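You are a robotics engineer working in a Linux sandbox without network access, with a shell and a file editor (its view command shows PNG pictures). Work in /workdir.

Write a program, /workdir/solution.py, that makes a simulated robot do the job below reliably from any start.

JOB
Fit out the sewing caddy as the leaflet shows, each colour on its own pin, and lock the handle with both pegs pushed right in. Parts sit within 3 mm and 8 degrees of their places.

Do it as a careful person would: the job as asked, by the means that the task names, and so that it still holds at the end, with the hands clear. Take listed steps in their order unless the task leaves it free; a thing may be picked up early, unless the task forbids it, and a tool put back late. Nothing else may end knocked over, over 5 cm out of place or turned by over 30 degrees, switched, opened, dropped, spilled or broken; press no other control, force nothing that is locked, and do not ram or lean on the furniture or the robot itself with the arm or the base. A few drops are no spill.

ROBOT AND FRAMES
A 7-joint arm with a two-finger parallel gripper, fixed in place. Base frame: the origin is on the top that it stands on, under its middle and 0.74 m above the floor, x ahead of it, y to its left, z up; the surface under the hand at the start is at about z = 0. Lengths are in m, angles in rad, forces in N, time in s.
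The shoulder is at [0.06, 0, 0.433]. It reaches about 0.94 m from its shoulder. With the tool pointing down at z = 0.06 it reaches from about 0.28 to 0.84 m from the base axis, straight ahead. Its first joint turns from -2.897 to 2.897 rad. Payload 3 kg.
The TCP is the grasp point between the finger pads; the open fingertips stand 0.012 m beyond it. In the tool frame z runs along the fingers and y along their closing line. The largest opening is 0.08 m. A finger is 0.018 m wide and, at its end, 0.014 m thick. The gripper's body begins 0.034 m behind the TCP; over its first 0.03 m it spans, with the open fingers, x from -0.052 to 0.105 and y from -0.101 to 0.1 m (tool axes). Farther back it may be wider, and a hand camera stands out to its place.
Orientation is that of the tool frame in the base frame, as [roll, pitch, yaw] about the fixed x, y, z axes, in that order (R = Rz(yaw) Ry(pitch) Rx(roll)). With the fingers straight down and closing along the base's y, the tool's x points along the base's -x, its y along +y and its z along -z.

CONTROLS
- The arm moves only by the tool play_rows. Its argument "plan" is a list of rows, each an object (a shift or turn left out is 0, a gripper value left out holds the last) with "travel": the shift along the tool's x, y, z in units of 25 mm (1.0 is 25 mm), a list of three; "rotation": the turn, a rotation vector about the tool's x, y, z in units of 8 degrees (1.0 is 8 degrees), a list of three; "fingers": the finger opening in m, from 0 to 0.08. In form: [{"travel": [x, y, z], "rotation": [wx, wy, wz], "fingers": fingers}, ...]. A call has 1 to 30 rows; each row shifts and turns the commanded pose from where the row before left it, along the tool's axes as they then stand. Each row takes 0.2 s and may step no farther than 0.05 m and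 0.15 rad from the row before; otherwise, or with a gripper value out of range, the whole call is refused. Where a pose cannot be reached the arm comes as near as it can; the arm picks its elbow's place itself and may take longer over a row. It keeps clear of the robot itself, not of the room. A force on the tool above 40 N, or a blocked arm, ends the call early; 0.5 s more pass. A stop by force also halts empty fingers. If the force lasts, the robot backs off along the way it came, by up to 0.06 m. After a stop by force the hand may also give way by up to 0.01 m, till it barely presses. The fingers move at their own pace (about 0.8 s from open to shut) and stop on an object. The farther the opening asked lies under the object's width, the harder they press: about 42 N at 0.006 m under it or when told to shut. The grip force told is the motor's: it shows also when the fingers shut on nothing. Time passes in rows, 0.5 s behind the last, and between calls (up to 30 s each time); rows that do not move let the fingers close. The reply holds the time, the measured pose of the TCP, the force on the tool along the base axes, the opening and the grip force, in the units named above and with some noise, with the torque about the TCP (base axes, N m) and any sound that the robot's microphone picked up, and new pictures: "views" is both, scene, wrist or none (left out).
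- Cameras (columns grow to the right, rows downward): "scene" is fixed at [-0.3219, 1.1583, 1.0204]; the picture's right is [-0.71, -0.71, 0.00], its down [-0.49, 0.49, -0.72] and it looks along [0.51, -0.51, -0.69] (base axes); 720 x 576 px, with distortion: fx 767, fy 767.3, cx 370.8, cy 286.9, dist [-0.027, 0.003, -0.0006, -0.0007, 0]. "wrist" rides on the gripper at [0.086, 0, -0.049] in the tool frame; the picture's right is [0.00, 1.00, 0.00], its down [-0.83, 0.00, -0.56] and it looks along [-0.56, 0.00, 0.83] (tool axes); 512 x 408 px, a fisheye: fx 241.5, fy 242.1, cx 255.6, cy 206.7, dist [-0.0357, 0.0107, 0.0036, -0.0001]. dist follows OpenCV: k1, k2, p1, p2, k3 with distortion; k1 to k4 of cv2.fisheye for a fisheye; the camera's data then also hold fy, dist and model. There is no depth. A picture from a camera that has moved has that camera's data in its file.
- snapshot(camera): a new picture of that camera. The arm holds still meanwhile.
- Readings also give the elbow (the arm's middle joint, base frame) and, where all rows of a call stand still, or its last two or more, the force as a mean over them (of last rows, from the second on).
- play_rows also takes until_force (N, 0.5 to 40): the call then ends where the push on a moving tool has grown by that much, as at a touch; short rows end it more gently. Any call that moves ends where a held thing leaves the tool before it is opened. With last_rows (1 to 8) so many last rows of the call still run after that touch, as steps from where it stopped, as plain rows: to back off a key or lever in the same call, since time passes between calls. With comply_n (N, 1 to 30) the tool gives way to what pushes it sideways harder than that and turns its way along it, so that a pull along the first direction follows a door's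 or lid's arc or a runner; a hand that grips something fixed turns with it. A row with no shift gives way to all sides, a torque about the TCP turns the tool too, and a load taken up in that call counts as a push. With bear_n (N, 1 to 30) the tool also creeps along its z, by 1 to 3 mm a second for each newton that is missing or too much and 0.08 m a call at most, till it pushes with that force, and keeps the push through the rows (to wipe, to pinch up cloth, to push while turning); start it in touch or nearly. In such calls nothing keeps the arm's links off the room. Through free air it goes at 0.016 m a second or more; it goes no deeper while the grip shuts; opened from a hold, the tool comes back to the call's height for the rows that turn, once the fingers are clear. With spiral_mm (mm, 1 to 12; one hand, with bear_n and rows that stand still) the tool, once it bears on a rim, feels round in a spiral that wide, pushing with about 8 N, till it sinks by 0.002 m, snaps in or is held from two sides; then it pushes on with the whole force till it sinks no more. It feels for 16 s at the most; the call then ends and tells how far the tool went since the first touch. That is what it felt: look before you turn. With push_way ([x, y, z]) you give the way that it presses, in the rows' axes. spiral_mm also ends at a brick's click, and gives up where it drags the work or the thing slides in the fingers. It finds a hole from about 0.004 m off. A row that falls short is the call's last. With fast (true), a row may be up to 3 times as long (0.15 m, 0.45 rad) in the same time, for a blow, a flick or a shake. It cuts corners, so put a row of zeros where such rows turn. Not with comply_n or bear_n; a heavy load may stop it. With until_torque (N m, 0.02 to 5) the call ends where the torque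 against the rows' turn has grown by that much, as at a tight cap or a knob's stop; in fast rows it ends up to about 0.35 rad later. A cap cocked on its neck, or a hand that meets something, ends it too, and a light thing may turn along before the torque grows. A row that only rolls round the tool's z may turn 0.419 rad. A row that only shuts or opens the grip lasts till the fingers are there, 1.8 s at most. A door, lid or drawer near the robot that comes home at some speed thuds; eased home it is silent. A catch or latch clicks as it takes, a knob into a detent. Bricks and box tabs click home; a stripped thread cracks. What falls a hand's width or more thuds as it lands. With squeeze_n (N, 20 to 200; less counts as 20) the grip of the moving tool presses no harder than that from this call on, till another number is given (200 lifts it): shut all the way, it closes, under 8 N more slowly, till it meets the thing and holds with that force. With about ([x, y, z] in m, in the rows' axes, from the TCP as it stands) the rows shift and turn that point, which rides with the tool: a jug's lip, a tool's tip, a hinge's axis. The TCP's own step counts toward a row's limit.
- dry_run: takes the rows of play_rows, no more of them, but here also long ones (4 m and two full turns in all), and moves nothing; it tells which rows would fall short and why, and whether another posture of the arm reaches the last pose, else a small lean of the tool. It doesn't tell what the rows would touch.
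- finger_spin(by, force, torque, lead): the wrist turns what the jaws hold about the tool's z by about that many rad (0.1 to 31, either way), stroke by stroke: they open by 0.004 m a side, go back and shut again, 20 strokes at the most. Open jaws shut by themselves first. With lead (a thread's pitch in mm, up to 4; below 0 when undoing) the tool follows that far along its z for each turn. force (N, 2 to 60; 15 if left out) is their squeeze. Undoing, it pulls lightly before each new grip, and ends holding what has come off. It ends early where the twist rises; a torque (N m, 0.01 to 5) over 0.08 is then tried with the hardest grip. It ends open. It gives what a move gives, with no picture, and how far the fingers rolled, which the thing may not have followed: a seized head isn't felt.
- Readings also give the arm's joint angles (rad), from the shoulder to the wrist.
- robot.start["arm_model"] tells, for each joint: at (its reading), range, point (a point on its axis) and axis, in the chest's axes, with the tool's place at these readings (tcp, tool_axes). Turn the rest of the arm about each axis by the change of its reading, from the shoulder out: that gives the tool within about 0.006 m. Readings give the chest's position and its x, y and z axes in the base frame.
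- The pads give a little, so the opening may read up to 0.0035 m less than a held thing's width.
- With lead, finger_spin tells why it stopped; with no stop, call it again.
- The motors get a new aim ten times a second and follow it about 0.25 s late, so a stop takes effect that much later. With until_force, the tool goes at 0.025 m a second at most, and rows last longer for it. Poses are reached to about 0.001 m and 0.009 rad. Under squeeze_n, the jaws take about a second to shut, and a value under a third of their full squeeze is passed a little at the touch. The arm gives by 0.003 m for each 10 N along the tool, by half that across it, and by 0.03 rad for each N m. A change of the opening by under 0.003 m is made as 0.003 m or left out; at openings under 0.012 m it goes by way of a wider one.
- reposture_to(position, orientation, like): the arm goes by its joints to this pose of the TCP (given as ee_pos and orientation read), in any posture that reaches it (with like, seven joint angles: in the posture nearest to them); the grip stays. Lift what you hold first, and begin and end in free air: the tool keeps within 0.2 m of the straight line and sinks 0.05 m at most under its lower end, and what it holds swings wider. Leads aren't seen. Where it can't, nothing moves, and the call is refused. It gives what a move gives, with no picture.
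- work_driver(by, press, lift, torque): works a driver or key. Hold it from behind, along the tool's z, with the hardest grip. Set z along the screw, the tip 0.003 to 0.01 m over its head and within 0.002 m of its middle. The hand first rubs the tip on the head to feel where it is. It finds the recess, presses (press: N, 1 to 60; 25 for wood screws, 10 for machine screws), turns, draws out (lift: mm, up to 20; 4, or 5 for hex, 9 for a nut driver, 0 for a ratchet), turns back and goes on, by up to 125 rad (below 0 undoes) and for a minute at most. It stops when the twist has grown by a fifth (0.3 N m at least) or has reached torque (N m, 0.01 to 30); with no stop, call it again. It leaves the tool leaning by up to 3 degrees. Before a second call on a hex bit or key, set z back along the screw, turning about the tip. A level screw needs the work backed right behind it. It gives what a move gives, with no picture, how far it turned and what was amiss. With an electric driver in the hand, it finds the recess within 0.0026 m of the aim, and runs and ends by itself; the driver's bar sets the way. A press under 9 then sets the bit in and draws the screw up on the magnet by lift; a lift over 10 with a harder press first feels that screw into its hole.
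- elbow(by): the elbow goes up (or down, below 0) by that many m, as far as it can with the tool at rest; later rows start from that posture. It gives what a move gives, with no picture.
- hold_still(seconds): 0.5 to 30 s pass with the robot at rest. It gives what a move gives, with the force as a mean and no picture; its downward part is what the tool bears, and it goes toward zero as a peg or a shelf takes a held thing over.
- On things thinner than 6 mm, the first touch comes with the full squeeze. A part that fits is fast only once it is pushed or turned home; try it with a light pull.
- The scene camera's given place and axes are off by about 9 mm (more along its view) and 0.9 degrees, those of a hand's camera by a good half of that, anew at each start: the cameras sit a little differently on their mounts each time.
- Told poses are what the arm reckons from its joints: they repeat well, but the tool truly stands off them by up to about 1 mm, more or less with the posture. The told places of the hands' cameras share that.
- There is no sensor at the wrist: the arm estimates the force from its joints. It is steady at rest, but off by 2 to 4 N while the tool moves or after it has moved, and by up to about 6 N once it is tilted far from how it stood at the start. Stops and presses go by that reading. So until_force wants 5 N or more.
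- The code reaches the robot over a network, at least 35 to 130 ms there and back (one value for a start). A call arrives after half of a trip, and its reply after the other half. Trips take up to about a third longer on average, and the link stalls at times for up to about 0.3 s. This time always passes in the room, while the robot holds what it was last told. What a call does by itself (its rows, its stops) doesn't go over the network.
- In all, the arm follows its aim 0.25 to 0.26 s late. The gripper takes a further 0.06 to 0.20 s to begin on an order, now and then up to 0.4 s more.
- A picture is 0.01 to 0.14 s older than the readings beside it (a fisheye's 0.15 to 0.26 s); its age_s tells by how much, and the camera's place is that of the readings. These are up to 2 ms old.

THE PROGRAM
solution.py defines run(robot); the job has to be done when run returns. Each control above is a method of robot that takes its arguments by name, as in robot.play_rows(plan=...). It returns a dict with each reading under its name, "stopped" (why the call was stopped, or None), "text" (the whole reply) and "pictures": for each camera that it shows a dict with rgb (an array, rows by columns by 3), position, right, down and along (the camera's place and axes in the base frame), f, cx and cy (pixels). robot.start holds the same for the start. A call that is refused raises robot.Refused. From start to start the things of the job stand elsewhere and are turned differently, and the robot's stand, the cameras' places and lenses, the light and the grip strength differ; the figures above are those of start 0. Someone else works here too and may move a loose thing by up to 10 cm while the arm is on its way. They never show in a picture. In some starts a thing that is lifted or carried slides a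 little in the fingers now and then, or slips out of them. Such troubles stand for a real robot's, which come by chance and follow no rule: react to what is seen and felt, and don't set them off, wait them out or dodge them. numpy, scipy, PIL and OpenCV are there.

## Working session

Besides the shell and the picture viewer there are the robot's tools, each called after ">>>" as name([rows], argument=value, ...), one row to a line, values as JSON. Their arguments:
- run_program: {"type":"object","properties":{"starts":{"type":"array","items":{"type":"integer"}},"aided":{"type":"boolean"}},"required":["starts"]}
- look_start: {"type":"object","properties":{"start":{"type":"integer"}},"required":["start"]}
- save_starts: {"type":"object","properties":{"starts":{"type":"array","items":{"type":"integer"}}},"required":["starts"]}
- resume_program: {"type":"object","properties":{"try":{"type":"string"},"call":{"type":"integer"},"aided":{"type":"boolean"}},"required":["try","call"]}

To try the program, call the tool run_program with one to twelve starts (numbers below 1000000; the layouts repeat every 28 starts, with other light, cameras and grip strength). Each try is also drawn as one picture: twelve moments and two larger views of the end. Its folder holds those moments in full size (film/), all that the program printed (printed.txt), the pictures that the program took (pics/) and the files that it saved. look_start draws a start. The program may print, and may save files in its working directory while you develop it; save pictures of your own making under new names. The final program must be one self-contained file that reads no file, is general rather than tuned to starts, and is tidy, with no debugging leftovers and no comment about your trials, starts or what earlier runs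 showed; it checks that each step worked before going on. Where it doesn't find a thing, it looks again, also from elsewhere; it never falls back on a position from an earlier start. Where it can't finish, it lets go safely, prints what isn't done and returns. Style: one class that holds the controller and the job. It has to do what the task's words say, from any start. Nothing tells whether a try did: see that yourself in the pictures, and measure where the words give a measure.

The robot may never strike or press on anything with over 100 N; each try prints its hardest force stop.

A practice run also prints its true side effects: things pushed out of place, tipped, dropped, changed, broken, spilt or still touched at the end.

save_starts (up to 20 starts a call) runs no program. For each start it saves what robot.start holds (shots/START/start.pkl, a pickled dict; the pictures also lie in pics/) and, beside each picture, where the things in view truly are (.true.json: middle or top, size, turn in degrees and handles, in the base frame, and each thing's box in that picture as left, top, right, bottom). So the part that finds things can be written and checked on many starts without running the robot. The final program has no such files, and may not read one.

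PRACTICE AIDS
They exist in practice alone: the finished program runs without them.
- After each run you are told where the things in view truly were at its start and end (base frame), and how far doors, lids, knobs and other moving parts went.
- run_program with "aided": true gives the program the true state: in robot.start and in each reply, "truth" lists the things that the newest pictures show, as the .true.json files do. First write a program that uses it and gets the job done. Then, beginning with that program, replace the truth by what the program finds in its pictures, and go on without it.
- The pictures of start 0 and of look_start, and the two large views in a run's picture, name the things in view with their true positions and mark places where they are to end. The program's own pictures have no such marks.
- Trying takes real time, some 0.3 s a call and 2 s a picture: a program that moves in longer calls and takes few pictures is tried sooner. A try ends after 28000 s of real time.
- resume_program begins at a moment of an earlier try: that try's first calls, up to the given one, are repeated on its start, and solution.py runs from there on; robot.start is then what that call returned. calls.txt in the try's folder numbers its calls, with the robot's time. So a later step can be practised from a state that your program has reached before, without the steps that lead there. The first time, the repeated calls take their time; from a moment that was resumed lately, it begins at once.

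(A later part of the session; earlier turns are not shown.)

```bash
cd /workdir/dev; cat src/00_head.py src/10_geometry.py src/12_colour.py src/15_consts.py src/20_models.py
```

```text
"""Fits out the sewing caddy.

Every thing is modelled as boxes and turned pieces. The models are found in the pictures by
colour and outline, fitted to the edges there, and used to pick grasps that clear the rest.
"""
from collections import namedtuple
from contextlib import contextmanager, suppress
from itertools import product
from types import SimpleNamespace

import cv2
import numpy as np
from numpy.linalg import norm
from scipy.spatial.transform import Rotation

MM = 0.001
DEG = np.pi / 180
UP = np.array([0.0, 0.0, 1.0])

Shape = namedtuple("Shape", "boxes cones lathes drums colours middle radius")
Hold = namedtuple("Hold", "cost pose width rock play rough", defaults=[np.eye(4), 0, False])
Exit = namedtuple("Exit", "level aside pose joints")
Way = namedtuple("Way", "cost where first joints opening")
Errand = namedtuple("Errand", "cost places entry extra", defaults=[0, 0])
Plan = namedtuple("Plan", "cost hold pick errand")


def require(condition, otherwise):
    if not condition:
        raise RuntimeError(otherwise)


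# ---------------------------------------------------------------- poses

def pose(rotation=np.eye(3), place=(0, 0, 0)):
    matrix = np.eye(4)
    matrix[:3, :3], matrix[:3, 3] = rotation, place
    return matrix


def shift(x=0.0, y=0.0, z=0.0):
    return pose(place=(x, y, z))


def turn(axis, angle):
    return pose(Rotation.from_euler(axis, angle).as_matrix())


def twist(vector):
    """The pose of a shift (first three numbers) and a rotation vector."""
    return pose(Rotation.from_rotvec(vector[3:]).as_matrix(), vector[:3])


def untwist(matrix):
    return np.r_[matrix[:3, 3], Rotation.from_matrix(matrix[:3, :3]).as_rotvec()]


def inverse(matrix):
    return np.linalg.inv(matrix)


def apply(matrix, points):
    """Points moved by one pose, or by each of a stack of poses."""
    place = matrix[:3, 3] if matrix.ndim == 2 else matrix[..., None, :3, 3]
    return np.asarray(points) @ np.swapaxes(matrix[..., :3, :3], -1, -2) + place


def unit(vector):
    return vector / (norm(vector, axis=-1, keepdims=True) + 1e-12)


def along(axis, place):
    """A pose at the place with its z along the axis and its y level."""
    z = unit(np.asarray(axis, float))
    y = unit(np.cross(UP, z)) if abs(z[2]) < 0.99999 else np.array([0.0, 1.0, 0.0])
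    return pose(np.c_[np.cross(y, z), y, z], place)


def gap(one, other):
    """The distance and the angle between two poses."""
    step = untwist(inverse(one) @ other)
    return norm(step[:3]), norm(step[3:])


def blend(one, other, share):
    return one @ twist(untwist(inverse(one) @ other) * share)


def slant(axis, other=(0, 0, 1)):
    return np.arccos(np.clip(np.dot(axis, other), -1, 1))


def tilt_cost(tools):
    tilt = slant(-tools[..., :3, 2])
    return np.where(tilt < 75 * DEG, (tilt / (30 * DEG)) ** 2, np.inf)


def levers(frame, points, slopes):
    """How values with these slopes at the points change as the points shift and turn with the frame."""
    slopes = slopes @ frame[:3, :3]
    return np.c_[slopes, np.cross(apply(inverse(frame), points), slopes)]


# ---------------------------------------------------------------- shapes

def box(x0, x1, y0, y1, z0, z1, colour):
    return "box", np.array([sorted((x0, x1)), sorted((y0, y1)), sorted((z0, z1))]).T * MM, colour


def lathe(profile, x=0.0, y=0.0):
    """A turned piece: rows of radius, height and the colour up to that point."""
    return "lathe", np.array([(x, y) + row[:2] for row in profile]) * MM, [row[2] for row in profile[1:]]


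def solid(*pieces):
    """Gathers boxes and turned pieces (given in mm) into one shape."""
    boxes = [piece for piece in pieces if piece[0] == "box"]
    lathes = [piece for piece in pieces if piece[0] == "lathe"]
    cones = [np.c_[rows[:-1], rows[1:, 2:]] for _, rows, _ in lathes]
    hulls = [corners for _, corners, _ in boxes]
    drums = [(*rows[0, :2], rows[:, 2].max(), rows[:, 3].min(), rows[:, 3].max()) for _, rows, _ in lathes]
    ends = np.array(hulls + [[(x - r, y - r, z0), (x + r, y + r, z1)] for x, y, r, z0, z1 in drums])
    low, high = ends[:, 0].min(0), ends[:, 1].max(0)
    return Shape(np.array(hulls).reshape(-1, 2, 3), np.vstack(cones + [np.zeros((0, 6))]),
                 [piece[1:] for piece in lathes], np.array(drums).reshape(-1, 5),
                 [piece[2] for piece in boxes] + [colour for piece in lathes for colour in piece[2]],
                 (low + high) / 2, norm(high - low) / 2)


def cast(shape, where, eye, rays):
    """How far each ray from the eye goes till it meets the shape, and which face that is."""
    eye, rays = apply(inverse(where), eye), rays @ where[:3, :3]
    depth, face = np.full(len(rays), np.inf), np.full(len(rays), -1)
    aim = shape.middle - eye
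    near = np.flatnonzero(norm(aim - rays * np.maximum(rays @ aim, 0)[:, None], axis=1) < shape.radius)
    if not len(near):
        return depth, face
    rays = np.where(np.abs(rays[near]) < 1e-4, 1e-4, rays[near])
    ends = (shape.boxes - eye)[None] / rays[:, None, None]
    enter, leave = ends.min(2).max(2), ends.max(2).min(2)
    hits = [np.where((enter < leave) & (enter > 0), enter, np.inf)]
    x, y, r0, z0, r1, z1 = shape.cones.T
    t0, dt = (z0 - eye[2]) / rays[:, 2:], (z1 - z0) / rays[:, 2:]
    ax, ay = eye[0] - x + t0 * rays[:, :1], eye[1] - y + t0 * rays[:, 1:2]
    bx, by = dt * rays[:, :1], dt * rays[:, 1:2]
    a, b = bx * bx + by * by - (r1 - r0) ** 2, ax * bx + ay * by - r0 * (r1 - r0)
    with np.errstate(invalid="ignore", divide="ignore"):
        root = np.sqrt(b * b - a * (ax * ax + ay * ay - r0 * r0))
        share = np.array([(-b - root) / a, (-b + root) / a])
        t = t0 + share * dt
        hits.append(np.where((share >= 0) & (share <= 1) & (t > 0), t, np.inf).min(0))
    hits = np.hstack(hits)
    depth[near] = hits.min(1)
    face[near] = np.where(np.isfinite(depth[near]), hits.argmin(1), -1)
    return depth, face


def mirrored(shape, where, points, faces, rays):
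    """The rays as the faces of a turned shape throw them back at these points."""
    _, _, r0, z0, r1, z1 = shape.cones[faces].T
    radial = unit(apply(inverse(where), points)[:, :2])
    normals = unit(np.c_[radial * (z1 - z0)[:, None], r0 - r1]) @ where[:3, :3].T
    return rays - 2 * normals * (rays * normals).sum(1, keepdims=True)


def distance(shape, where, points, within=0.05):
    """Signed distance of the points from the shape, up to a limit; turned pieces count as full drums."""
    flat, middle = points.reshape(-1, 3), apply(where, shape.middle)
    least = np.full(len(flat), within)
    near = np.flatnonzero(np.einsum("ni,ni->n", flat - middle, flat - middle) < (shape.radius + within) ** 2)
    x, y, z = apply(inverse(where), flat[near]).T
    offsets = [[np.abs(v - (low + high) / 2) - (high - low) / 2 for v, (low, high) in zip((x, y, z), corners.T)]
               for corners in shape.boxes]
    offsets += [[np.hypot(x - x0, y - y0) - r, np.abs(z - (z0 + z1) / 2) - (z1 - z0) / 2]
                for x0, y0, r, z0, z1 in shape.drums]
    least[near] = np.min([norm(np.maximum(d, 0), axis=0) + np.minimum(np.max(d, 0), 0) for d in offsets], 0)
    return np.minimum(least, within).reshape(points.shape[:-1])


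def spread(length, spacing):
    count = max(1, int(round(length / spacing)))
    return (np.arange(count)[:, None] + 0.5) / count


def skin(shape, spacing):
    """Points all over the shape's faces, edges included."""
    patches = []
    for corners in shape.boxes:
        ticks = [np.linspace(low, high, int(np.ceil((high - low) / spacing)) + 1) for low, high in corners.T]
        grid = np.stack(np.meshgrid(*ticks), -1).reshape(-1, 3)
        patches.append(grid[((grid == corners[0]) | (grid == corners[1])).any(1)])
    for x, y, r0, z0, r1, z1 in shape.cones:
        rings = np.linspace((r0, z0), (r1, z1), int(np.ceil(np.hypot(r1 - r0, z1 - z0) / spacing)) + 1)
        rings = [(r, z, 2 * np.pi * spread(2 * np.pi * r, spacing)) for r, z in rings]
        patches.append(np.vstack([np.c_[x + r * np.cos(a), y + r * np.sin(a), z + 0 * a] for r, z, a in rings]))
    return np.vstack(patches)


def creased(shape, points, tangents):
    """Which points on the edges of a shape's boxes are no mere seam between two flush boxes."""
    u, v = np.roll(tangents, 1, 1), np.roll(tangents, 2, 1)
    around = (points + 0.1 * MM * np.array([u + v, u - v, v - u, -u - v]))[:, :, None]
    return ((around > shape.boxes[:, 0]) & (around < shape.boxes[:, 1])).all(3).any(2).sum(0) % 2 == 1


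def outline(shape, where, eye, spacing):
    """Points and directions of the shape's creases and contours as seen from the eye (shape's frame)."""
    eye = apply(inverse(where), eye)
    points, tangents = [np.zeros((0, 3))], [np.zeros((0, 3))]

    def line(start, end):
        shares = spread(norm(end - start), spacing)
        points.append(start + shares * (end - start))
        tangents.append(np.tile(unit(end - start), (len(shares), 1)))

    for corners in shape.boxes:
        for axis in range(3):
            u, v = (axis + 1) % 3, (axis + 2) % 3
            for i, j in ((0, 0), (0, 1), (1, 0), (1, 1)):
                faces_eye = (eye[u] > corners[i, u]) == i or (eye[v] > corners[j, v]) == j
                if faces_eye and corners[1, axis] - corners[0, axis] > spacing / 2:
                    ends = corners.copy()
                    ends[:, u], ends[:, v] = corners[i, u], corners[j, v]
                    line(*ends)
    points, tangents = np.vstack(points), np.vstack(tangents)
    real = creased(shape, points, tangents)
    points, tangents = [points[real]], [tangents[real]]
    for rows, colours in shape.lathes:
        centre, r, z = np.r_[rows[0, :2], 0], rows[:, 2], rows[:, 3]
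        away, bearing = np.hypot(*(eye - centre)[:2]) + 1e-9, np.arctan2(*(eye - centre)[1::-1])
        steps = unit(np.c_[np.diff(r), np.diff(z)])
        for k, (dr, dz) in enumerate(steps):
            cosine = (r[k] + dr / dz * (eye[2] - z[k])) / away if dz > 0.01 else 2
            if abs(cosine) < 1 and np.hypot(r[k + 1] - r[k], z[k + 1] - z[k]) > spacing / 3:
                for angle in bearing + np.arccos(cosine) * np.array([1, -1]):
                    radial = np.array([np.cos(angle), np.sin(angle), 0])
                    line(centre + r[k] * radial + z[k] * UP, centre + r[k + 1] * radial + z[k + 1] * UP)
        for k in np.flatnonzero(r > 0):
            angles = 2 * np.pi * spread(2 * np.pi * r[k], spacing)[:, 0]
            before, after = max(k - 1, 0), min(k, len(steps) - 1)
            facing = [dz * (away * np.cos(angles - bearing) - r[k]) > dr * (eye[2] - z[k])
                      for dr, dz in steps[[before, after]]]
            crease = before == after or steps[before] @ steps[after] < 0.75 or colours[before] != colours[after]
            angles = angles[facing[0] | facing[1] if crease else facing[0] != facing[1]]
            points.append(centre + np.c_[r[k] * np.cos(angles), r[k] * np.sin(angles), z[k] + 0 * angles])
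            tangents.append(np.c_[-np.sin(angles), np.cos(angles), 0 * angles])
    return np.vstack(points), np.vstack(tangents)


# ---------------------------------------------------------------- lenses

def told_camera(picture):
    axes = Rotation.from_matrix(np.transpose([picture["right"], picture["down"], picture["along"]]))
    return pose(axes.as_matrix(), picture["position"])


def project(lens, camera, points):
    """Pixels of points for a camera at the given pose."""
    x, y, z = np.moveaxis((points - camera[:3, 3]) @ camera[:3, :3], -1, 0)
    k, radius = lens["dist"], np.hypot(x, y) + 1e-12
    if lens["model"] == "fisheye":
        angle = np.arctan2(radius, z)
        scale = angle * np.polyval([*k[3::-1], 1], angle * angle) / radius
    else:
        z = np.maximum(z, 0.3 * radius + 1e-6)
        scale = np.polyval([k[4], k[1], k[0], 1], (radius / z) ** 2) / z
    return np.stack([lens["cx"] + lens["f"] * scale * x, lens["cy"] + lens["fy"] * scale * y], -1)


def sight(lens, camera, pixels):
    """Unit rays through pixels for a camera at the given pose."""
    x, y = (pixels[..., 0] - lens["cx"]) / lens["f"], (pixels[..., 1] - lens["cy"]) / lens["fy"]
    k, fisheye = lens["dist"], lens["model"] == "fisheye"
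    bent = true = np.hypot(x, y) + 1e-12
    for _ in range(6):
        true = bent / np.polyval([*k[3::-1], 1] if fisheye else [k[4], k[1], k[0], 1], true * true)
    angle = true if fisheye else np.arctan(true)
    return np.stack([np.sin(angle) * x / bent, np.sin(angle) * y / bent, np.cos(angle)], -1) @ camera[:3, :3].T


def sample(image, pixels):
    """The image's values at any array of pixels."""
    flat = pixels.reshape(-1, 2).astype(np.float32)
    padded = np.resize(flat, (len(flat) // 1024 + 1, 1024, 2)) if len(flat) else np.zeros((1, 1, 2), np.float32)
    values = cv2.remap(image, padded, None, cv2.INTER_LINEAR, borderMode=cv2.BORDER_REPLICATE)
    return values.reshape(-1, *image.shape[2:])[:len(flat)].reshape(pixels.shape[:-1] + image.shape[2:])


# ---------------------------------------------------------------- colours

# Logarithms of red to green, blue to green and brightness, less the mat's: the middle, then the spread.
COLOURS = dict(
    mat=(0, -0.02, -0.2, 0.12, 0.12, 0.9), paper=(0.45, -0.48, 0.8, 0.3, 0.22, 0.7),
    table=(0.84, -1.08, 0.1, 0.18, 0.2, 1), wood=(0.7, -1.06, 0.1, 0.2, 0.28, 1.3),
    felt=(0.48, -0.79, 0.4, 0.11, 0.15, 0.9), walnut=(0.9, -0.86, -0.7, 0.24, 0.28, 1.3),
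    brass=(0.87, -1.8, -0.4, 0.35, 0.55, 1.3), black=(0.4, -0.42, -2, 0.4, 0.45, 0.8),
    red=(2.15, -0.3, -1.3, 0.5, 0.3, 0.9), orange=(1.6, -1.7, -0.3, 0.3, 0.42, 1.2),
    yellow=(0.75, -2.3, -0.5, 0.18, 0.42, 1.2), green=(-0.5, -1.4, -1.1, 0.28, 0.3, 1.1),
    blue=(-0.22, 0.85, -1, 0.28, 0.35, 1.1), purple=(1.07, 0.8, -1.3, 0.25, 0.32, 1.1),
    velvet=(2.3, -0.15, -0.25, 0.7, 0.2, 0.55), pink=(1.05, -0.07, 0.5, 0.4, 0.14, 0.8),
    steel=(0.3, -0.38, -0.6, 0.15, 0.18, 1.2), shine=(0.3, -0.38, 0.4, 0.12, 0.15, 0.9),
    hollow=(0.5, -0.7, -1, 0.4, 0.6, 1.3), cream=(0.42, -0.66, 1.05, 0.16, 0.25, 0.7))


def tones_of(light):
    """Colour ratios and brightness, with the camera's softening of bright lights undone."""
    red, green, blue = np.moveaxis(np.log((light + 0.004) / (1.15 - light)), -1, 0)
    return np.dstack([red - green, blue - green, np.log(light.mean(2) + 0.004)])


def mat_tone(tones):
    """The mat's tone in a picture: the commonest among the bluest of the muted colours with no tinge of green."""
    tones = tones[(norm(tones[..., :2], axis=2) < 0.8) & (tones[..., :2].sum(2) > -0.45) & (tones[..., 2] > -2.8)]
    blueness = tones[:, 1] - tones[:, 0]
    tone = np.median(tones[blueness >= np.percentile(blueness, 92)], 0)
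    for _ in range(3):
        tone = np.median(tones[norm((tones - tone)[:, :2], axis=1) < 0.12], 0)
    return tone


def likeness(tones, colours):
    return np.exp(-0.5 * (((tones - colours[..., :3]) / colours[..., 3:]) ** 2).sum(-1))


def ridges(plan):
    """What stands out as narrow in a ground plan."""
< truncated lines 327-332 >
...ale=1 / 8) for order in ((1, 0), (0, 1)))
    xx, yy, xy = (dx * dx).sum(2), (dy * dy).sum(2), (dx * dy).sum(2)
    return cv2.GaussianBlur(np.dstack([yy - xx, -2 * xy]) / (xx + yy + 0.01)[..., None], (0, 0), 1.2)


# ---------------------------------------------------------------- settings

def slack(across, up, tilt, spin):
    """How far a fit may move a thing (mm and degrees), along and about the axes that it is told in."""
    return np.array([across * MM, across * MM, up * MM, tilt * DEG, tilt * DEG, spin * DEG])


SIDES = (1, -1)
SPINS = np.array([turn("z", angle) for angle in np.arange(0, 360, 15) * DEG])
FINE_SPINS = np.array([turn("z", angle * DEG) for angle in (0, 5, -5)])
HALF_TURNS = SPINS[::12]
FLIP = turn("x", np.pi)

ROW = np.repeat([25 * MM, 8 * DEG], 3)
GIVE = 0.3 * MM
STRETCHED_ELBOW = 0.47
WRIST_RADIUS, ELBOW_RADIUS = 0.062, 0.085
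FOREARM = [(0, -0.04), (0, 0.02), (0, 0.078), (0.25, 0), (0.22, 0.06), (0.5, 0.01)]
HUB = np.array([0.4, 0, 0])
HIGH_POSTURE = np.array([np.nan, -0.4, 0, 2.6, 0, 0.95, np.nan])
DETOURS = list(product(np.arange(0.09, 0.37, 0.03), np.array([(0, 0), (0.05, 0), (0, 0.05), (0, 0.12), (0.15, 0)])))
ROOM = 22 * MM

GAMMA = 1.6
GAZE = shift(0.086, 0, -0.048) @ turn("y", -20 * DEG)
DISC = 1.15 * np.array([(x, y, 0) for x, y in product(np.linspace(-1, 1, 21), repeat=2) if np.hypot(x, y) < 1.01])
SQUARE = np.array(list(product(range(-3, 4), range(-3, 4), [0]))) * MM
CUBE = np.array(list(product(range(-3, 4), range(-3, 4), (-1.5, 0, 1.5)))) * MM
CELL = 6 * MM
GROUND = np.arange(-0.4, 1.2, CELL), np.arange(-1.1, 1.1, CELL)
ATTITUDES = [UP, -UP, *SPINS[:, :3, 0], *(SPINS[::3] @ turn("y", 35 * DEG))[:, :3, 2]]
SEEN, SURE = 0.22, 0.42
FIXED = slack(1e-3, 1e-3, 1e-3, 1e-3)
LOOSE = slack(3, 1.5, 10, 10)
RESTING = slack(1, 0.3, 0.3, 1)
STEADY = slack(1.5, 0.3, 0.15, 0.5)
IN_HAND = np.array([0.1 * MM, 0.4 * MM, 0.1 * MM, 0.3 * DEG, 1.5 * DEG, 0.3 * DEG])

# What is looked at on the mat (mm), from how far (mm), from which side and how far off the vertical (degrees).
TOUR = [((-280, -130), 270, 0, 25), ((-260, -150), 250, -90, 20), ((-30, -140), 240, 180, 20),
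        ((0, -140), 250, -90, 20), ((0, -140), 240, 70, 12), ((30, -140), 240, 0, 20), ((200, -270), 250, 135, 10),
        ((290, -100), 260, 180, 25), ((290, -90), 260, -90, 20), ((340, -110), 230, 60, 15)]
OUTSKIRTS = np.array([(480, -60, 20), (60, -380, 20), (-260, -380, 20), (0, -140, 20), (400, 150, 20)]) * MM
TOUR_OPENINGS = [0.08, 0.08, 0.05, 0.03, 0.015, 0.065, 0.08, 0.08, 0.08, 0.08]

ATTEMPTS = 12
PLAY = 7 * MM
HOVER, RETREAT, BERTH = 65 * MM, 40 * MM, 10 * MM
LEANS = np.union1d(np.arange(-140, 141, 10), [-135, -45, 45, 135]) * DEG
ROCKS = np.array([shift(z=4 * MM) @ turn("x", angle * DEG) @ shift(z=-4 * MM) for angle in (0, 6.5, -6.5)])
SPOTS = np.array([shift(x * MM, y * MM, 9 * MM) for x in range(-320, 321, 20) for y in range(-225, 40, 20)])
FARTHEST_SHOVE = 45 * MM
HOPELESS = 50
SWIRL = np.array([(np.cos(0.8 * k), np.sin(0.8 * k)) for k in range(24)]) * np.linspace(0.3, 1.8, 24)[:, None] * MM
PROBES = np.array([(0, 0), (0, 0), (1.3, 0), (-1.3, 0), (0, 1.2), (0, -1.2), (2.6, 0), (-2.6, 0)]) * MM


# ---------------------------------------------------------------- the things (sizes in mm)

PINS = dict(red=-102, orange=-64, yellow=-19, green=19, blue=64, purple=102)
FLOOR = 20

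CADDY = solid(
    box(-126, 126, -81, 81, 10, FLOOR, "felt"),
    *[box(-135, 135, 81 * s, 90 * s, 10, 50, "walnut") for s in SIDES],
    *[box(126 * s, 135 * s, -81, 81, 10, 50, "walnut") for s in SIDES],
    *[box(120.5 * s, 126 * s, 3.4 * t, 8 * t, FLOOR, 47.5, "walnut") for s in SIDES for t in SIDES],
    *[box(x + 3.4 * t, x + 8 * t, 75.5 * s, 81 * s, FLOOR, 47.5, "walnut")
      for x in (-42, 42) for s in SIDES for t in SIDES],
    *[box(146 * s, 151 * s, -13.5, 13.5, 11, 49.5, "brass") for s in SIDES],
    *[box(135 * s, 146 * s, 8.4 * t, 13.5 * t, 11, 49.5, "brass") for s in SIDES for t in SIDES],
    *[lathe([(2.5, FLOOR), (2.5, 51.5, "brass"), (1.8, 54.5, "brass"), (0, 54.5, "brass")], x, 43)
      for x in PINS.values()],
    lathe([(28, FLOOR), (28, 28.5, "wood"), (24, 28.5, "wood"), (24, FLOOR, "wood")], -82, -42),
    lathe([(16.2, FLOOR), (16.2, 40, "wood"), (11.3, 40, "wood"), (11.3, FLOOR, "wood")], -18, -42),
    lathe([(12, FLOOR), (12, 46, "wood"), (6.4, 46, "wood")], 21, -42),
    lathe([(6.4, 46), (4.7, 58, "wood"), (0, 58, "wood")], 21, -42),
    lathe([(13, FLOOR), (13, 50, "wood"), (2, 50, "wood")], 83, -42),
    lathe([(2, 50), (2, 66, "brass"), (0, 66, "brass")], 83, -42))
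CADDY_OUTSIDE, CADDY_INSIDE = np.array([135, 90, 50]) * MM, np.array([126, 81]) * MM
LONG_DIVIDER = solid(
    box(-38.6, 38.6, -3, 3, 0, 36, "wood"),
    *[box(45.4 * s, 125.5 * s, -3, 3, 0, 36, "wood") for s in SIDES],
    *[box(38.6 * s, 45.4 * s, -3, 3, 0, 18, "wood") for s in SIDES])
CROSS_DIVIDER = solid(
    box(-80.5, 80.5, -3, 3, 18, 36, "wood"), *[box(3.4 * s, 80.5 * s, -3, 3, 0, 18, "wood") for s in SIDES])
HANDLE = solid(
    box(-145.2, 145.2, -7.5, 7.5, 111, 125, "walnut"),
    *[box(135.5 * s, 145.5 * s, -7.8, 7.8, 0, 111, "walnut") for s in SIDES])
REELS = {colour: solid(lathe([
    (3.3, 8), (3.3, 0, "hollow"), (14.5, 0, "wood"), (14.5, 3.5, "wood"), (13.6, 3.5, "wood"), (13.6, 48.5, colour),
    (14.5, 48.5, "wood"), (14.5, 52, "wood"), (3.3, 52, "wood"), (3.3, 44, "hollow")])) for colour in PINS}
PINCUSHION = solid(lathe([
    (0, 0), (23, 0, "wood"), (23, 37, "wood"), (22, 37, "wood"),
    *[(22 * np.cos(a), 37 + 20 * np.sin(a), "velvet") for a in np.arange(15, 91, 15) * DEG]]))
THIMBLE = solid(lathe([
    (0, 15), (7.2, 15, "steel"), (7.2, 0, "steel"), (10.1, 0, "shine"), (9.4, 17, "shine"), (8.2, 20.9, "shine"),
    (0.1, 21.2, "shine"), (0, 23, "shine")]))
NEEDLE_CASE = solid(lathe([
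    (0, 0), (10, 0, "black"), (10, 51.5, "black"), (11, 51.5, "brass"), (11, 67, "brass"), (7, 74, "brass"),
    (0, 74, "brass")]))
BOBBIN = solid(lathe([(2.7, 0), (10.5, 0, "pink"), (10.5, 12, "pink"), (2.7, 12, "pink"), (2.7, 0, "hollow")]))
PEG = solid(lathe([(0, 0), (1.9, 0, "wood"), (3.9, 3, "wood"), (3.9, 24, "wood")]),
            lathe([(3.9, 24), (9, 24, "cream"), (9, 40, "cream"), (0, 40, "cream")]))

# Where a divider can lie on the caddy's rim, its top edge standing out: x, y and the turn of its pose.
LEDGES = [(x, -67.5 * s, 90 - 90 * s) for x in (0, 48, -48) for s in SIDES] + [(112.5 * s, 0, 90 * s) for s in SIDES]

MAT_TOP = 9
MAT = solid(box(-360, 360, -259.5, 259.5, 5, MAT_TOP - 0.3, "wood"), box(-352, 352, -251.5, 251.5, 8, MAT_TOP, "mat"))
TABLE = solid(box(-1200, 1200, -1200, 1200, -50, 0, "table"),
              box(-1200, 1200, 275, 400, 0, 900, "paper"), box(740, 900, -1200, 275, 0, 900, "paper"))
RESTS = solid(
    *[box(224 * s, 242 * s, -218, -192, MAT_TOP, 17, "wood") for s in SIDES],
    *[box(224 * s, 242 * s, 7 * t - 205, 13.3 * t - 205, 17, 20, "wood") for s in SIDES for t in SIDES],
    *[box(206 * s, 217 * s, -213, -197, MAT_TOP, 22, "wood") for s in SIDES],
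    *[box(x - 7, x + 7, 7, 24, MAT_TOP, 17, "wood") for x in (-93, 93)],
    *[box(x - 8.5, x + 8.5, y - 7, y + 7, MAT_TOP, 17, "wood") for x in (-215, -275) for y in (-100, 12)],
    *[box(-352, -324, y - 12, y + 12, MAT_TOP, 27, "wood") for y in (-230, 51)],
    *[box(340 + 11.5 * s, 340 + 17 * s, -6.5, 27.5, MAT_TOP, 25, "wood") for s in SIDES],
    *[box(323, 357, 10.5 + 11.5 * s, 10.5 + 17 * s, MAT_TOP, 25, "wood") for s in SIDES])
WORKPLACE = solid(box(-480, 725, -520, 250, -50, 200, "wood"))
LEAFLET = solid(box(-210, 210, 0, 3, 0, 297, "paper"), box(-210, 210, 3, 80, 0, 160, "paper"))
LEAFLET_ON_MAT = shift(0, 62.6 * MM, 15 * MM) @ turn("x", -30.8 * DEG)
PEDESTAL = solid(box(-300, 147, -130, 217, 67, 102, "black"), lathe([(100, 102), (100, 520, "paper")], 50, 0))

PAD_LINES = np.array([[(8.8, 1.5, 9.4), (8.8, 7, 9.4)], [(8.8, 9.4, 8), (8.8, 9.4, -5)],
                      [(-6.9, 6, -6.6), (-6.9, 1.5, -6.6)]])
PAD_NORMALS = np.repeat([(0, 0, 1), (0, 1, 0), (-1, 0, 0), (0, 0, 1), (0, -1, 0), (-1, 0, 0)], 8, 0) * MM
BODY = solid(box(-22, 22, -103, 103, -108, -32, "paper"))
PALM = solid(
    box(-20, 20, -94, 94, -45, -34, "paper"), box(-20, 20, -101, 101, -108, -45, "paper"),
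    box(-52, -20, -17, 17, -80, -43, "black"),
    box(76, 108, -13, 13, -80, -48, "black"), box(20, 90, -10, 10, -96, -72, "black"),
    lathe([(44, -158), (44, -108, "paper")]), lathe([(36, -150), (36, -112, "paper"), (0, -112, "paper")], -37, -37))


def fingers(opening):
    y = opening / 2 / MM
    return solid(*[box(-x, x, (y + inner) * s, (y + outer) * s, z0, z1, "black") for s in SIDES
                   for x, inner, outer, z0, z1 in ((9, 0, 14, -6, 12), (10, 7, 20, -16, -6), (10.5, 12, 26, -34, -16))])


def pad_edges(opening):
    """Points and directions of the pads' tips, outer edges and far top edges, as the hand's camera sees them."""
    ends = PAD_LINES * MM + (0, opening / 2, 0)
    ends = np.vstack([ends, ends * (1, -1, 1)])
    ways = ends[:, 1:] - ends[:, :1]
    return (ends[:, :1] + spread(8, 1) * ways).reshape(-1, 3), unit(ways[:, 0]).repeat(8, 0)


def thing(name, shape, where=None, mark=None, **more):
    return SimpleNamespace(name=name, shape=shape, pose=where, mark=mark, held=False, berth=0, **more)


def at(x, y, z, axis="z", angle=0):
    return shift(x * MM, y * MM, z * MM) @ turn(axis, angle * DEG)


def grasp(point, lean, back):
    """The tool's pose over a frame: leaning about the closing line, y, and staying so many mm back."""
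    return point @ turn("y", lean * DEG) @ FLIP @ shift(z=-back * MM)


def peg_rescues():
    """Holds for a peg that is hard to get at: by its pin, askew on its head, or by its ends as a jaw sweeps it in."""
    holds = [Hold(3, grasp(at(0, 0, 11), lean, 7), 7.8 * MM) for lean in range(-180, 180, 15)]
    for skew, lean, s in product((18, -18, 33, -33), range(-30, 31, 15), SIDES):
        over = grasp(at(0, 0, 32, "x", skew), 90 * s + lean, 7 + abs(lean) / 15)
        holds.append(Hold(5 + abs(skew) / 20, over, 23 * MM, rough=True))
    holds += [Hold(7, grasp(at(0, 0, 33), 90 * s, 11.5), 18 * MM, rough=True) for s in SIDES]
    offsets = [(5, 0), (8.5, 0), (8, 5), (8, -5)]
    for skew, sweep, s, (back, aside) in product((0, 12, -12), (0, 16, -16), SIDES, offsets):
        over = grasp(at(aside, 0, 20, "x", 90 * s) @ turn("z", skew * DEG), 0, back)
        holds.append(Hold(3 + abs(skew) / 6 + abs(sweep) / 8 + abs(aside) / 5, over, 40 * MM,
                          at(0, 0, sweep), 2 * abs(sweep) * MM, rough=True))
    return holds


def handle_rescues():
    """Holds for a handle that has fallen over: by an arm."""
    return [Hold(3 + back / 5, grasp(at(140.5 * s, 0, z, "z", 90), lean * t, back), 10 * MM, rough=True)
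            for s, t, z, back, lean in product(SIDES, SIDES, (80, 45), (3, 8, 11), range(40, 151, 10))]


def divider_rescues(*stations):
    """Holds for a divider that has fallen over, so many mm from its middle.

    It is pinched across its width, or, where a finger can get under its top edge, rocked up by the
    closing jaws till it lies flat between them.
    """
    holds = []
    for x, s in product(np.outer(stations, SIDES).ravel(), SIDES):
        for back, rock, lean in product((0, 4), (20, 32, 42), (0, 20, -20)):
            lift = 33 * np.tan(rock * DEG)
            holds.append(Hold(2 + back / 2, grasp(at(x, 0, 35), lean, back), 6 * MM,
                              at(0, 0, 35, "x", rock * s) @ at(0, -lift * s, -35), 2 * lift * MM))
        for back, skew in product((6, 10, 12), range(-24, 25, 12)):
            over = grasp(at(x, 0, 18, "x", 90 * s + skew), 0, back - 0.3 * abs(skew))
            holds.append(Hold(0.5 + back / 4 + abs(skew) / 10, over, 36 * MM))
    return holds


def kit():
    """The parts in the leaflet's order.

    A mark is the colour that a small part is known by, and how high on the part that is; a long
    part has a rest on the mat instead. A seat is the part's pose in the caddy, the entry how far
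    back along its z it is clear of that. A hold, the best first, is a point (x, z) of the part,
    how far the TCP stays behind that point, and the hand's roll about the part's x.
    """
    def part(name, shape, seat, entry, width, holds, mark=None, rest=None, flips=False, rescues=()):
        alike, middle = SPINS if mark else HALF_TURNS, shape.middle
        holds = [Hold(0.4 * rank, at(x, 0, z, "x", roll) @ turn("y", lean) @ FLIP @ shift(z=-back * MM),
                      (width + 5 * bool(roll)) * MM)
                 for rank, (x, z, back, roll) in enumerate(holds) for lean in LEANS]
        if mark and shape is not PEG:
            holds += [Hold(3, shift(*middle) @ turn("x", 90 * DEG * s) @ shift(z=-back * MM), 2 * middle[2])
                      for s in SIDES for back in (5, 8.5)]
        points = skin(shape, 6 * MM)
        return thing(
            name, shape, mark=mark, rest=rest, seat=seat, entry=entry * MM, holds=holds, points=points,
            rescues=list(rescues), ends=middle + np.outer(SIDES, (0 if mark else points[:, 0].max(), 0, 0)),
            alike=np.vstack([alike, shift(*2 * middle) @ FLIP @ alike]) if flips else alike,
            last=None, sure=False, fitted=None, shifts=0, tries=0, presses=0)

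    return [
        part("long divider", LONG_DIVIDER, at(0, 0, FLOOR), 30, 6,
             [(x, 35, back, 0) for back in (0, 3) for x in (0, 22, -22, 62, -62, 95, -95)],
             rest=at(0, 15.5, MAT_TOP), rescues=divider_rescues(20, 60, 100)),
        *[part("cross divider", CROSS_DIVIDER, at(42 * s, 0, FLOOR, "z", 90), 30, 6,
               [(x * t, 33, 0, 0) for x in (18, 60) for t in SIDES],
               rest=at(30 * s - 245, -44.5, MAT_TOP, "z", 90), rescues=divider_rescues(20, 60)) for s in SIDES],
        *[part(f"{colour} reel", REELS[colour], at(x, 43, FLOOR), 34.5, 29,
               [(0, 42, 0, 0), (0, 44, 4, 0), (0, 44, 8, 0)], (colour, 26), flips=True) for colour, x in PINS.items()],
        part("pincushion", PINCUSHION, at(-82, -42, FLOOR), 8.5, 46, [(0, 32, 4, 0), (0, 34, 8, 0)], ("velvet", 45)),
        part("thimble", THIMBLE, at(21, -42, 46), 12, 20, [(0, 11, 4, 0), (0, 12, 7, 0), (0, 11, 9, 0)], ("shine", 12)),
        part("needle case", NEEDLE_CASE, at(-18, -42, FLOOR), 20, 22,
             [(0, 60, 0, 0), (0, 60, 6, 0), (0, 60, 9, 0), (0, 30, 8, 0)], ("brass", 62)),
        part("bobbin", BOBBIN, at(83, -42, 50), 16, 21, [(0, 6, 8, 0), (0, 8, 8.5, 0)], ("pink", 6), flips=True),
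        part("handle", HANDLE, at(0, 0, 16), 33.5, 16,
             [(70, 118, 0, 0), (0, 118, 0, 0), *[(0, 118, 0, 40 * s) for s in SIDES]],
             rest=at(-338, -89.5, MAT_TOP, "z", 90), rescues=handle_rescues()),
        *[part("peg", PEG, at(127 * s, 0, 36, "y", 90 * s), 24, 18,
               [(0, z, back, 0) for z, back in ((38, 5), (38, 7.5), (41, 5), (41, 7.5), (40, 9.5))], ("cream", 32),
               rest=at(200 * s, -203.5, 28, "y", 90 * s), rescues=peg_rescues()) for s in SIDES]]
```

```bash
cd /workdir/dev; cat src/30_arm.py
```

```text
class CaddyFitter:
    """The robot's controller and the job."""

    def __init__(self, robot):
        self.robot = robot
        model, chest = robot.start["arm_model"], robot.start["chest position"]
        self.home, self.limits = np.array(model["at"]), np.array(model["range"])
        self.limits[3, 0] = STRETCHED_ELBOW
        self.pivots, self.axes = np.array(model["point"]) + chest, unit(np.array(model["axis"]))
        self.home_tool = pose(Rotation.from_matrix(np.transpose(model["tool_axes"])).as_matrix(),
                              np.add(model["tcp"], chest))
        self.palm_points = skin(PALM, 11 * MM)
        self.mat, self.table, self.rests = thing("mat", MAT), thing("table", TABLE), thing("rests", RESTS)
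        self.leaflet, self.caddy = thing("leaflet", LEAFLET), thing("caddy", CADDY, shoved=np.zeros(3))
        self.parts = kit()
        self.pegs = self.parts[-2:]
        self.things = [self.mat, self.table, self.rests, self.leaflet, self.caddy,
                       thing("pedestal", PEDESTAL, np.eye(4)), *self.parts]
        self.tints, self.dice, self.whim = {}, np.random.default_rng(0), 0
        self.note(robot.start)
        self.aim = self.tool
        self.mount = self.told_mount = inverse(self.tool) @ told_camera(robot.start["pictures"]["wrist"])

    # ------------------------------------------------------------ kinematics

    def forward(self, joints):
        """Tool poses, joint places and joint axes for a stack of postures."""
        chain, places, axes = np.eye(4)[None].repeat(len(joints), 0), [], []
        for angles, pivot, axis in zip((joints - self.home).T, self.pivots, self.axes):
            places.append(chain[:, :3, :3] @ pivot + chain[:, :3, 3])
            axes.append(chain[:, :3, :3] @ axis)
            link = np.eye(4)[None].repeat(len(joints), 0)
            link[:, :3, :3] = Rotation.from_rotvec(np.outer(angles, axis)).as_matrix()
            link[:, :3, 3] = pivot - link[:, :3, :3] @ pivot
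            chain = chain @ link
        return chain @ self.home_tool, np.stack(places, 1), np.stack(axes, 1)

    def postures(self, goals, seed=None):
        """Joint angles for a stack of tool poses, and how far each stays from its limits (-1: no way)."""
        if seed is None:
            wrist = goals[:, :3, 3] - 0.2 * goals[:, :3, 2] - self.pivots[0]
            seed = np.tile([0, 0.4, 0, 2.1, 0, 0.65, 0], (len(goals), 1))
            seed[:, 0] = np.arctan2(wrist[:, 1], wrist[:, 0])
            neutral = self.forward(seed)[0]
            x, y = np.einsum("nij,nik->knj", neutral[:, :3, :2], goals[:, :3, :2])
            roll = np.arctan2(x[:, 1] - y[:, 0], x[:, 0] + y[:, 1])
            seed[:, 6] = (roll - self.limits[6].mean() + np.pi) % (2 * np.pi) - np.pi + self.limits[6].mean()
        joints = np.broadcast_to(seed, (len(goals), 7))
        low, high = self.limits.T
        for left in range(50, 0, -1):
            tools, places, axes = self.forward(joints)
            turns = Rotation.from_matrix(goals[:, :3, :3] @ tools[:, :3, :3].transpose(0, 2, 1)).as_rotvec()
            error = np.c_[goals[:, :3, 3] - tools[:, :3, 3], 0.3 * turns]
            levers = np.dstack([np.cross(axes, tools[:, None, :3, 3] - places), 0.3 * axes])
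            jacobian = levers.transpose(0, 2, 1)
            solver = levers @ inverse(jacobian @ levers + 1e-4 * np.eye(6))
            ease = np.maximum(low + 0.35 - joints, 0) - np.maximum(joints - high + 0.35, 0)
            ease[:, 2] -= 0.15 * joints[:, 2]
            ease[:, 4] -= 0.3 * joints[:, 4] * np.exp(-(joints[:, 5] / 0.25) ** 2)
            ease = ease[..., None] * (left > 8)
            step = (solver @ (error[..., None] - jacobian @ ease) + ease)[..., 0]
            joints = np.clip(joints + step / np.maximum(1, np.abs(step).max(1, keepdims=True) / 0.3), low, high)
        margin = np.minimum(joints - low, high - joints).min(1)
        return joints, np.where(norm(error, axis=1) < 1 * MM, margin, -1)

    # ------------------------------------------------------------ moving

    def note(self, reply):
        """Takes in a reply's readings; tells whether the call ran to its end."""
        self.tool = pose(Rotation.from_euler("xyz", reply["orientation"]).as_matrix(), reply["ee_pos"])
        self.joints, self.opening, self.reply = np.array(reply["joint angles"]), reply["width"], reply
        ran = not reply["stopped"] and not any("out of reach" in key for key in reply)
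        if not ran:
            self.aim = self.tool
        for part in self.in_hand():
            if self.opening < 1.2 * MM or "left the tool" in (reply["stopped"] or ""):
                self.let_go(part)
                self.lose(part, "slipped out of the fingers")
        return ran

    def lead(self, stops, **options):
        """Leads the tool through these poses, one a row; tells whether it got to the last."""
        for batch in (stops[k:k + 30] for k in range(0, len(stops), 30)):
            steps = [untwist(inverse(one) @ other) for one, other in zip([self.aim, *batch], batch)]
            rows = [{"travel": step[:3], "rotation": step[3:]} for step in np.round(steps / ROW, 6).tolist()]
            self.aim = batch[-1]
            if not self.note(self.robot.play_rows(plan=rows, **options)):
                return False
        return True

    def line_to(self, goal, pace):
        way, spin = gap(self.aim, goal)
        count = int(np.ceil(max(way / pace, spin / 0.1, 1)))
        return [blend(self.aim, goal, (k + 1) / count) for k in range(count)]

    def move(self, goal, pace=0.025, rest=2):
        """Moves the tool straight to a pose, by at most `pace` a row."""
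        require(self.lead(self.line_to(goal, pace) + [goal] * rest), "the arm was held up")

    def feel(self, goal, pace, force):
        """Moves the tool straight toward a pose, till it meets this force."""
        start, way = self.aim, (goal - self.aim)[:3, 3]
        if not self.lead(self.line_to(goal, pace) + [goal] * 2, until_force=force):
            self.aim = blend(start, goal, way @ (self.tool - start)[:3, 3] / (way @ way + 1e-12))

    def grip(self, opening):
        self.note(self.robot.play_rows(plan=[{"fingers": float(np.clip(opening, 0, 0.08))}]))

    def exits(self, tool, joints, load):
        """The poses that the tool can rise to with its load, straight or moving to the middle or off the base."""
        hub = HUB if self.mat.pose is None else apply(self.mat.pose, (0, -0.2, 0))
        ways = unit(np.array([hub - tool[:3, 3], tool[:3, 3] - self.pivots[0]])[:, :2])
        vias = np.array([shift(*step @ ways, max(level - tool[2, 3], 0)) @ tool for level, step in DETOURS])
        raised, margins = self.postures(vias, joints)
        room = self.least_distance(apply(np.linspace(tool, vias, 8).reshape(-1, 4, 4), load), 8 * MM).reshape(8, -1)
        return [Exit(level, sum(step), via, joints if np.allclose(via, tool) else posture)
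                for (level, step), via, posture, margin, free in zip(DETOURS, vias, raised, margins, room.T)
                if np.allclose(via, tool) or margin > 0.03 and free.min() > free[0] - 2 * MM]

    def clear(self, one, other, load, room):
        """Whether the arm and its load keep this much room as the joints go from one posture to the other."""
        swing = np.linspace(one, other, 25)
        elbow = self.elbow_room(swing)
        return (self.arm_room(swing).min() > room and elbow.min() > min(elbow[0] - 3 * MM, 0)
                and self.least_distance(apply(self.forward(swing)[0], load), 2 * room).min() > room)

    def route(self, goal, joints, load):
        """An exit and the postures from there toward a goal: the least detour, else by high postures; or None."""
        def high(end):
            return np.where(np.isnan(HIGH_POSTURE), end.joints, HIGH_POSTURE)

        ends = self.exits(self.tool, self.joints, load), self.exits(goal, joints, load)
        pairs = [(out, back) for out, back in product(*ends) if out.level == back.level]
        for out, back in sorted(pairs, key=lambda pair: pair[0].level + pair[0].aside + pair[1].aside):
            if self.clear(out.joints, back.joints, load, ROOM):
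                return out, [back.joints]
        for room in (ROOM, ROOM / 2):
            out, back = (next((end for end in side if self.clear(end.joints, high(end), load, room)), None)
                         for side in ends)
            if out and back:
                return out, [high(out), high(back), back.joints]
        return None

    def swing(self, joints, halvings=3):
        """Goes by the joints to a posture, in halves if the robot refuses the whole; tells whether it got there."""
        goal = self.forward(joints[None])[0][0]
        try:
            reply = self.robot.reposture_to(position=list(goal[:3, 3]), like=list(joints),
                                            orientation=list(Rotation.from_matrix(goal[:3, :3]).as_euler("xyz")))
        except self.robot.Refused:
            return halvings > 0 and all(self.swing(stop, halvings - 1) for stop in ((self.joints + joints) / 2, joints))
        self.aim = goal
        require(self.note(reply), "the arm was held up")
        return True

    def reach(self, goal, joints):
        """Brings the tool to a pose and posture; tells whether there was a way.

        If the arm comes to its exit in another posture than was foreseen, that is made good or the way planned anew.
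        """
        load = np.vstack([self.palm_points, skin(fingers(self.opening), 8 * MM)]
                         + [apply(part.pose, part.points) for part in self.in_hand()])
        for _ in range(4):
            if not (route := self.route(goal, joints, load)):
                break
            out, stops = route
            if gap(self.tool, out.pose)[0] > 2 * MM:
                self.lead(self.line_to(out.pose, 0.025))
                require(not self.reply["stopped"], "the arm was held up")
            for detour in ([], [out.joints]):
                if self.clear(self.joints, (detour + stops)[0], load, 0.4 * ROOM):
                    if arrived := all(self.swing(stop) for stop in detour + stops):
                        self.move(goal)
                    return arrived
        return False

    def travel(self, goal, joints):
        require(self.reach(goal, joints), "there is no clear way for the arm")

    # ------------------------------------------------------------ clearance

    def in_hand(self):
        return [part for part in self.parts if part.held]

    def loose_parts(self):
        return [part for part in self.parts if part.pose is not None and part.fitted is None]

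    def obstacles(self):
        return [other for other in self.things if other.pose is not None and not other.held]

    def least_distance(self, points, within, skip=None):
        """How near each stack of points comes to the things, less the berth that they are to be given."""
        stacked = tuple(range(1, points.ndim - 1))
        return np.min([distance(other.shape, other.pose, points, within + other.berth).min(stacked) - other.berth
                       for other in self.obstacles() if other is not skip], 0)

    def arm_room(self, joints):
        """How far wrist and forearm, which bulges to one side, stay from the things, for a stack of postures."""
        tools, places, axes = self.forward(joints)
        wrist, forearm = places[:, 5], places[:, 3] - places[:, 5]
        spine = [wrist + share * forearm + aside * axes[:, 5] for share, aside in FOREARM]
        spine.append(apply(tools, [(0, 0, -0.21)])[:, 0])
        return self.least_distance(np.stack(spine, 1), 0.12) - WRIST_RADIUS

    def elbow_room(self, joints):
        """How far the elbow stays from the things, for a stack of postures."""
        _, places, axes = self.forward(joints)
        elbow, wrist = places[:, 3], places[:, 5]
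        hump = wrist + axes[:, 4] * ((elbow - wrist) * axes[:, 4]).sum(1, keepdims=True)
        knobs = np.stack([elbow + 0.06 * axes[:, 3], elbow - 0.06 * axes[:, 3], hump], 1)
        return self.least_distance(knobs, 0.12) - ELBOW_RADIUS

    def rate(self, paths, opening, part=None):
        """Costs and first postures of short paths (a stack of stacks of tool poses); inf where barred."""
        cost, joints = tilt_cost(paths[:, -1]), np.zeros((len(paths), 7))
        hand = ((skin(fingers(opening), 4.5 * MM), 0.5 * MM, 6 * MM, part), (self.palm_points, 2 * MM, 14 * MM, None))
        for (poses, weight), (points, least, ample, skip) in product(((paths[:, -1:], 0), (paths, 3)), hand):
            if len(free := np.flatnonzero(np.isfinite(cost))):
                room = self.least_distance(apply(poses[free], points), ample, skip)
                cost[free] += np.where(room > least, weight * ((ample - room) / (ample - least)) ** 2, np.inf)
        if len(free := np.flatnonzero(np.isfinite(cost))):
            last, last_margin = self.postures(paths[free, -1])
            joints[free], first_margin = self.postures(paths[free, 0], last)
            margin = np.minimum(first_margin, last_margin)
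            strain = np.maximum([np.abs(joints[free] - last).max(1), np.abs(joints[free, 2])], 0.35) - 0.35
            cost[free] += 4 * strain[0] + np.minimum(12 * strain[1], 4)
            room = np.min([self.arm_room(last), self.elbow_room(last), self.elbow_room(joints[free])], 0)
            cost[free] += np.where((margin > 0.025) & (room > 0),
                                   30 * np.maximum(0.35 - margin, 0) ** 2 + 4 * (margin < 0.08), np.inf)
        return cost + self.whim * self.dice.random(len(cost)), joints
```

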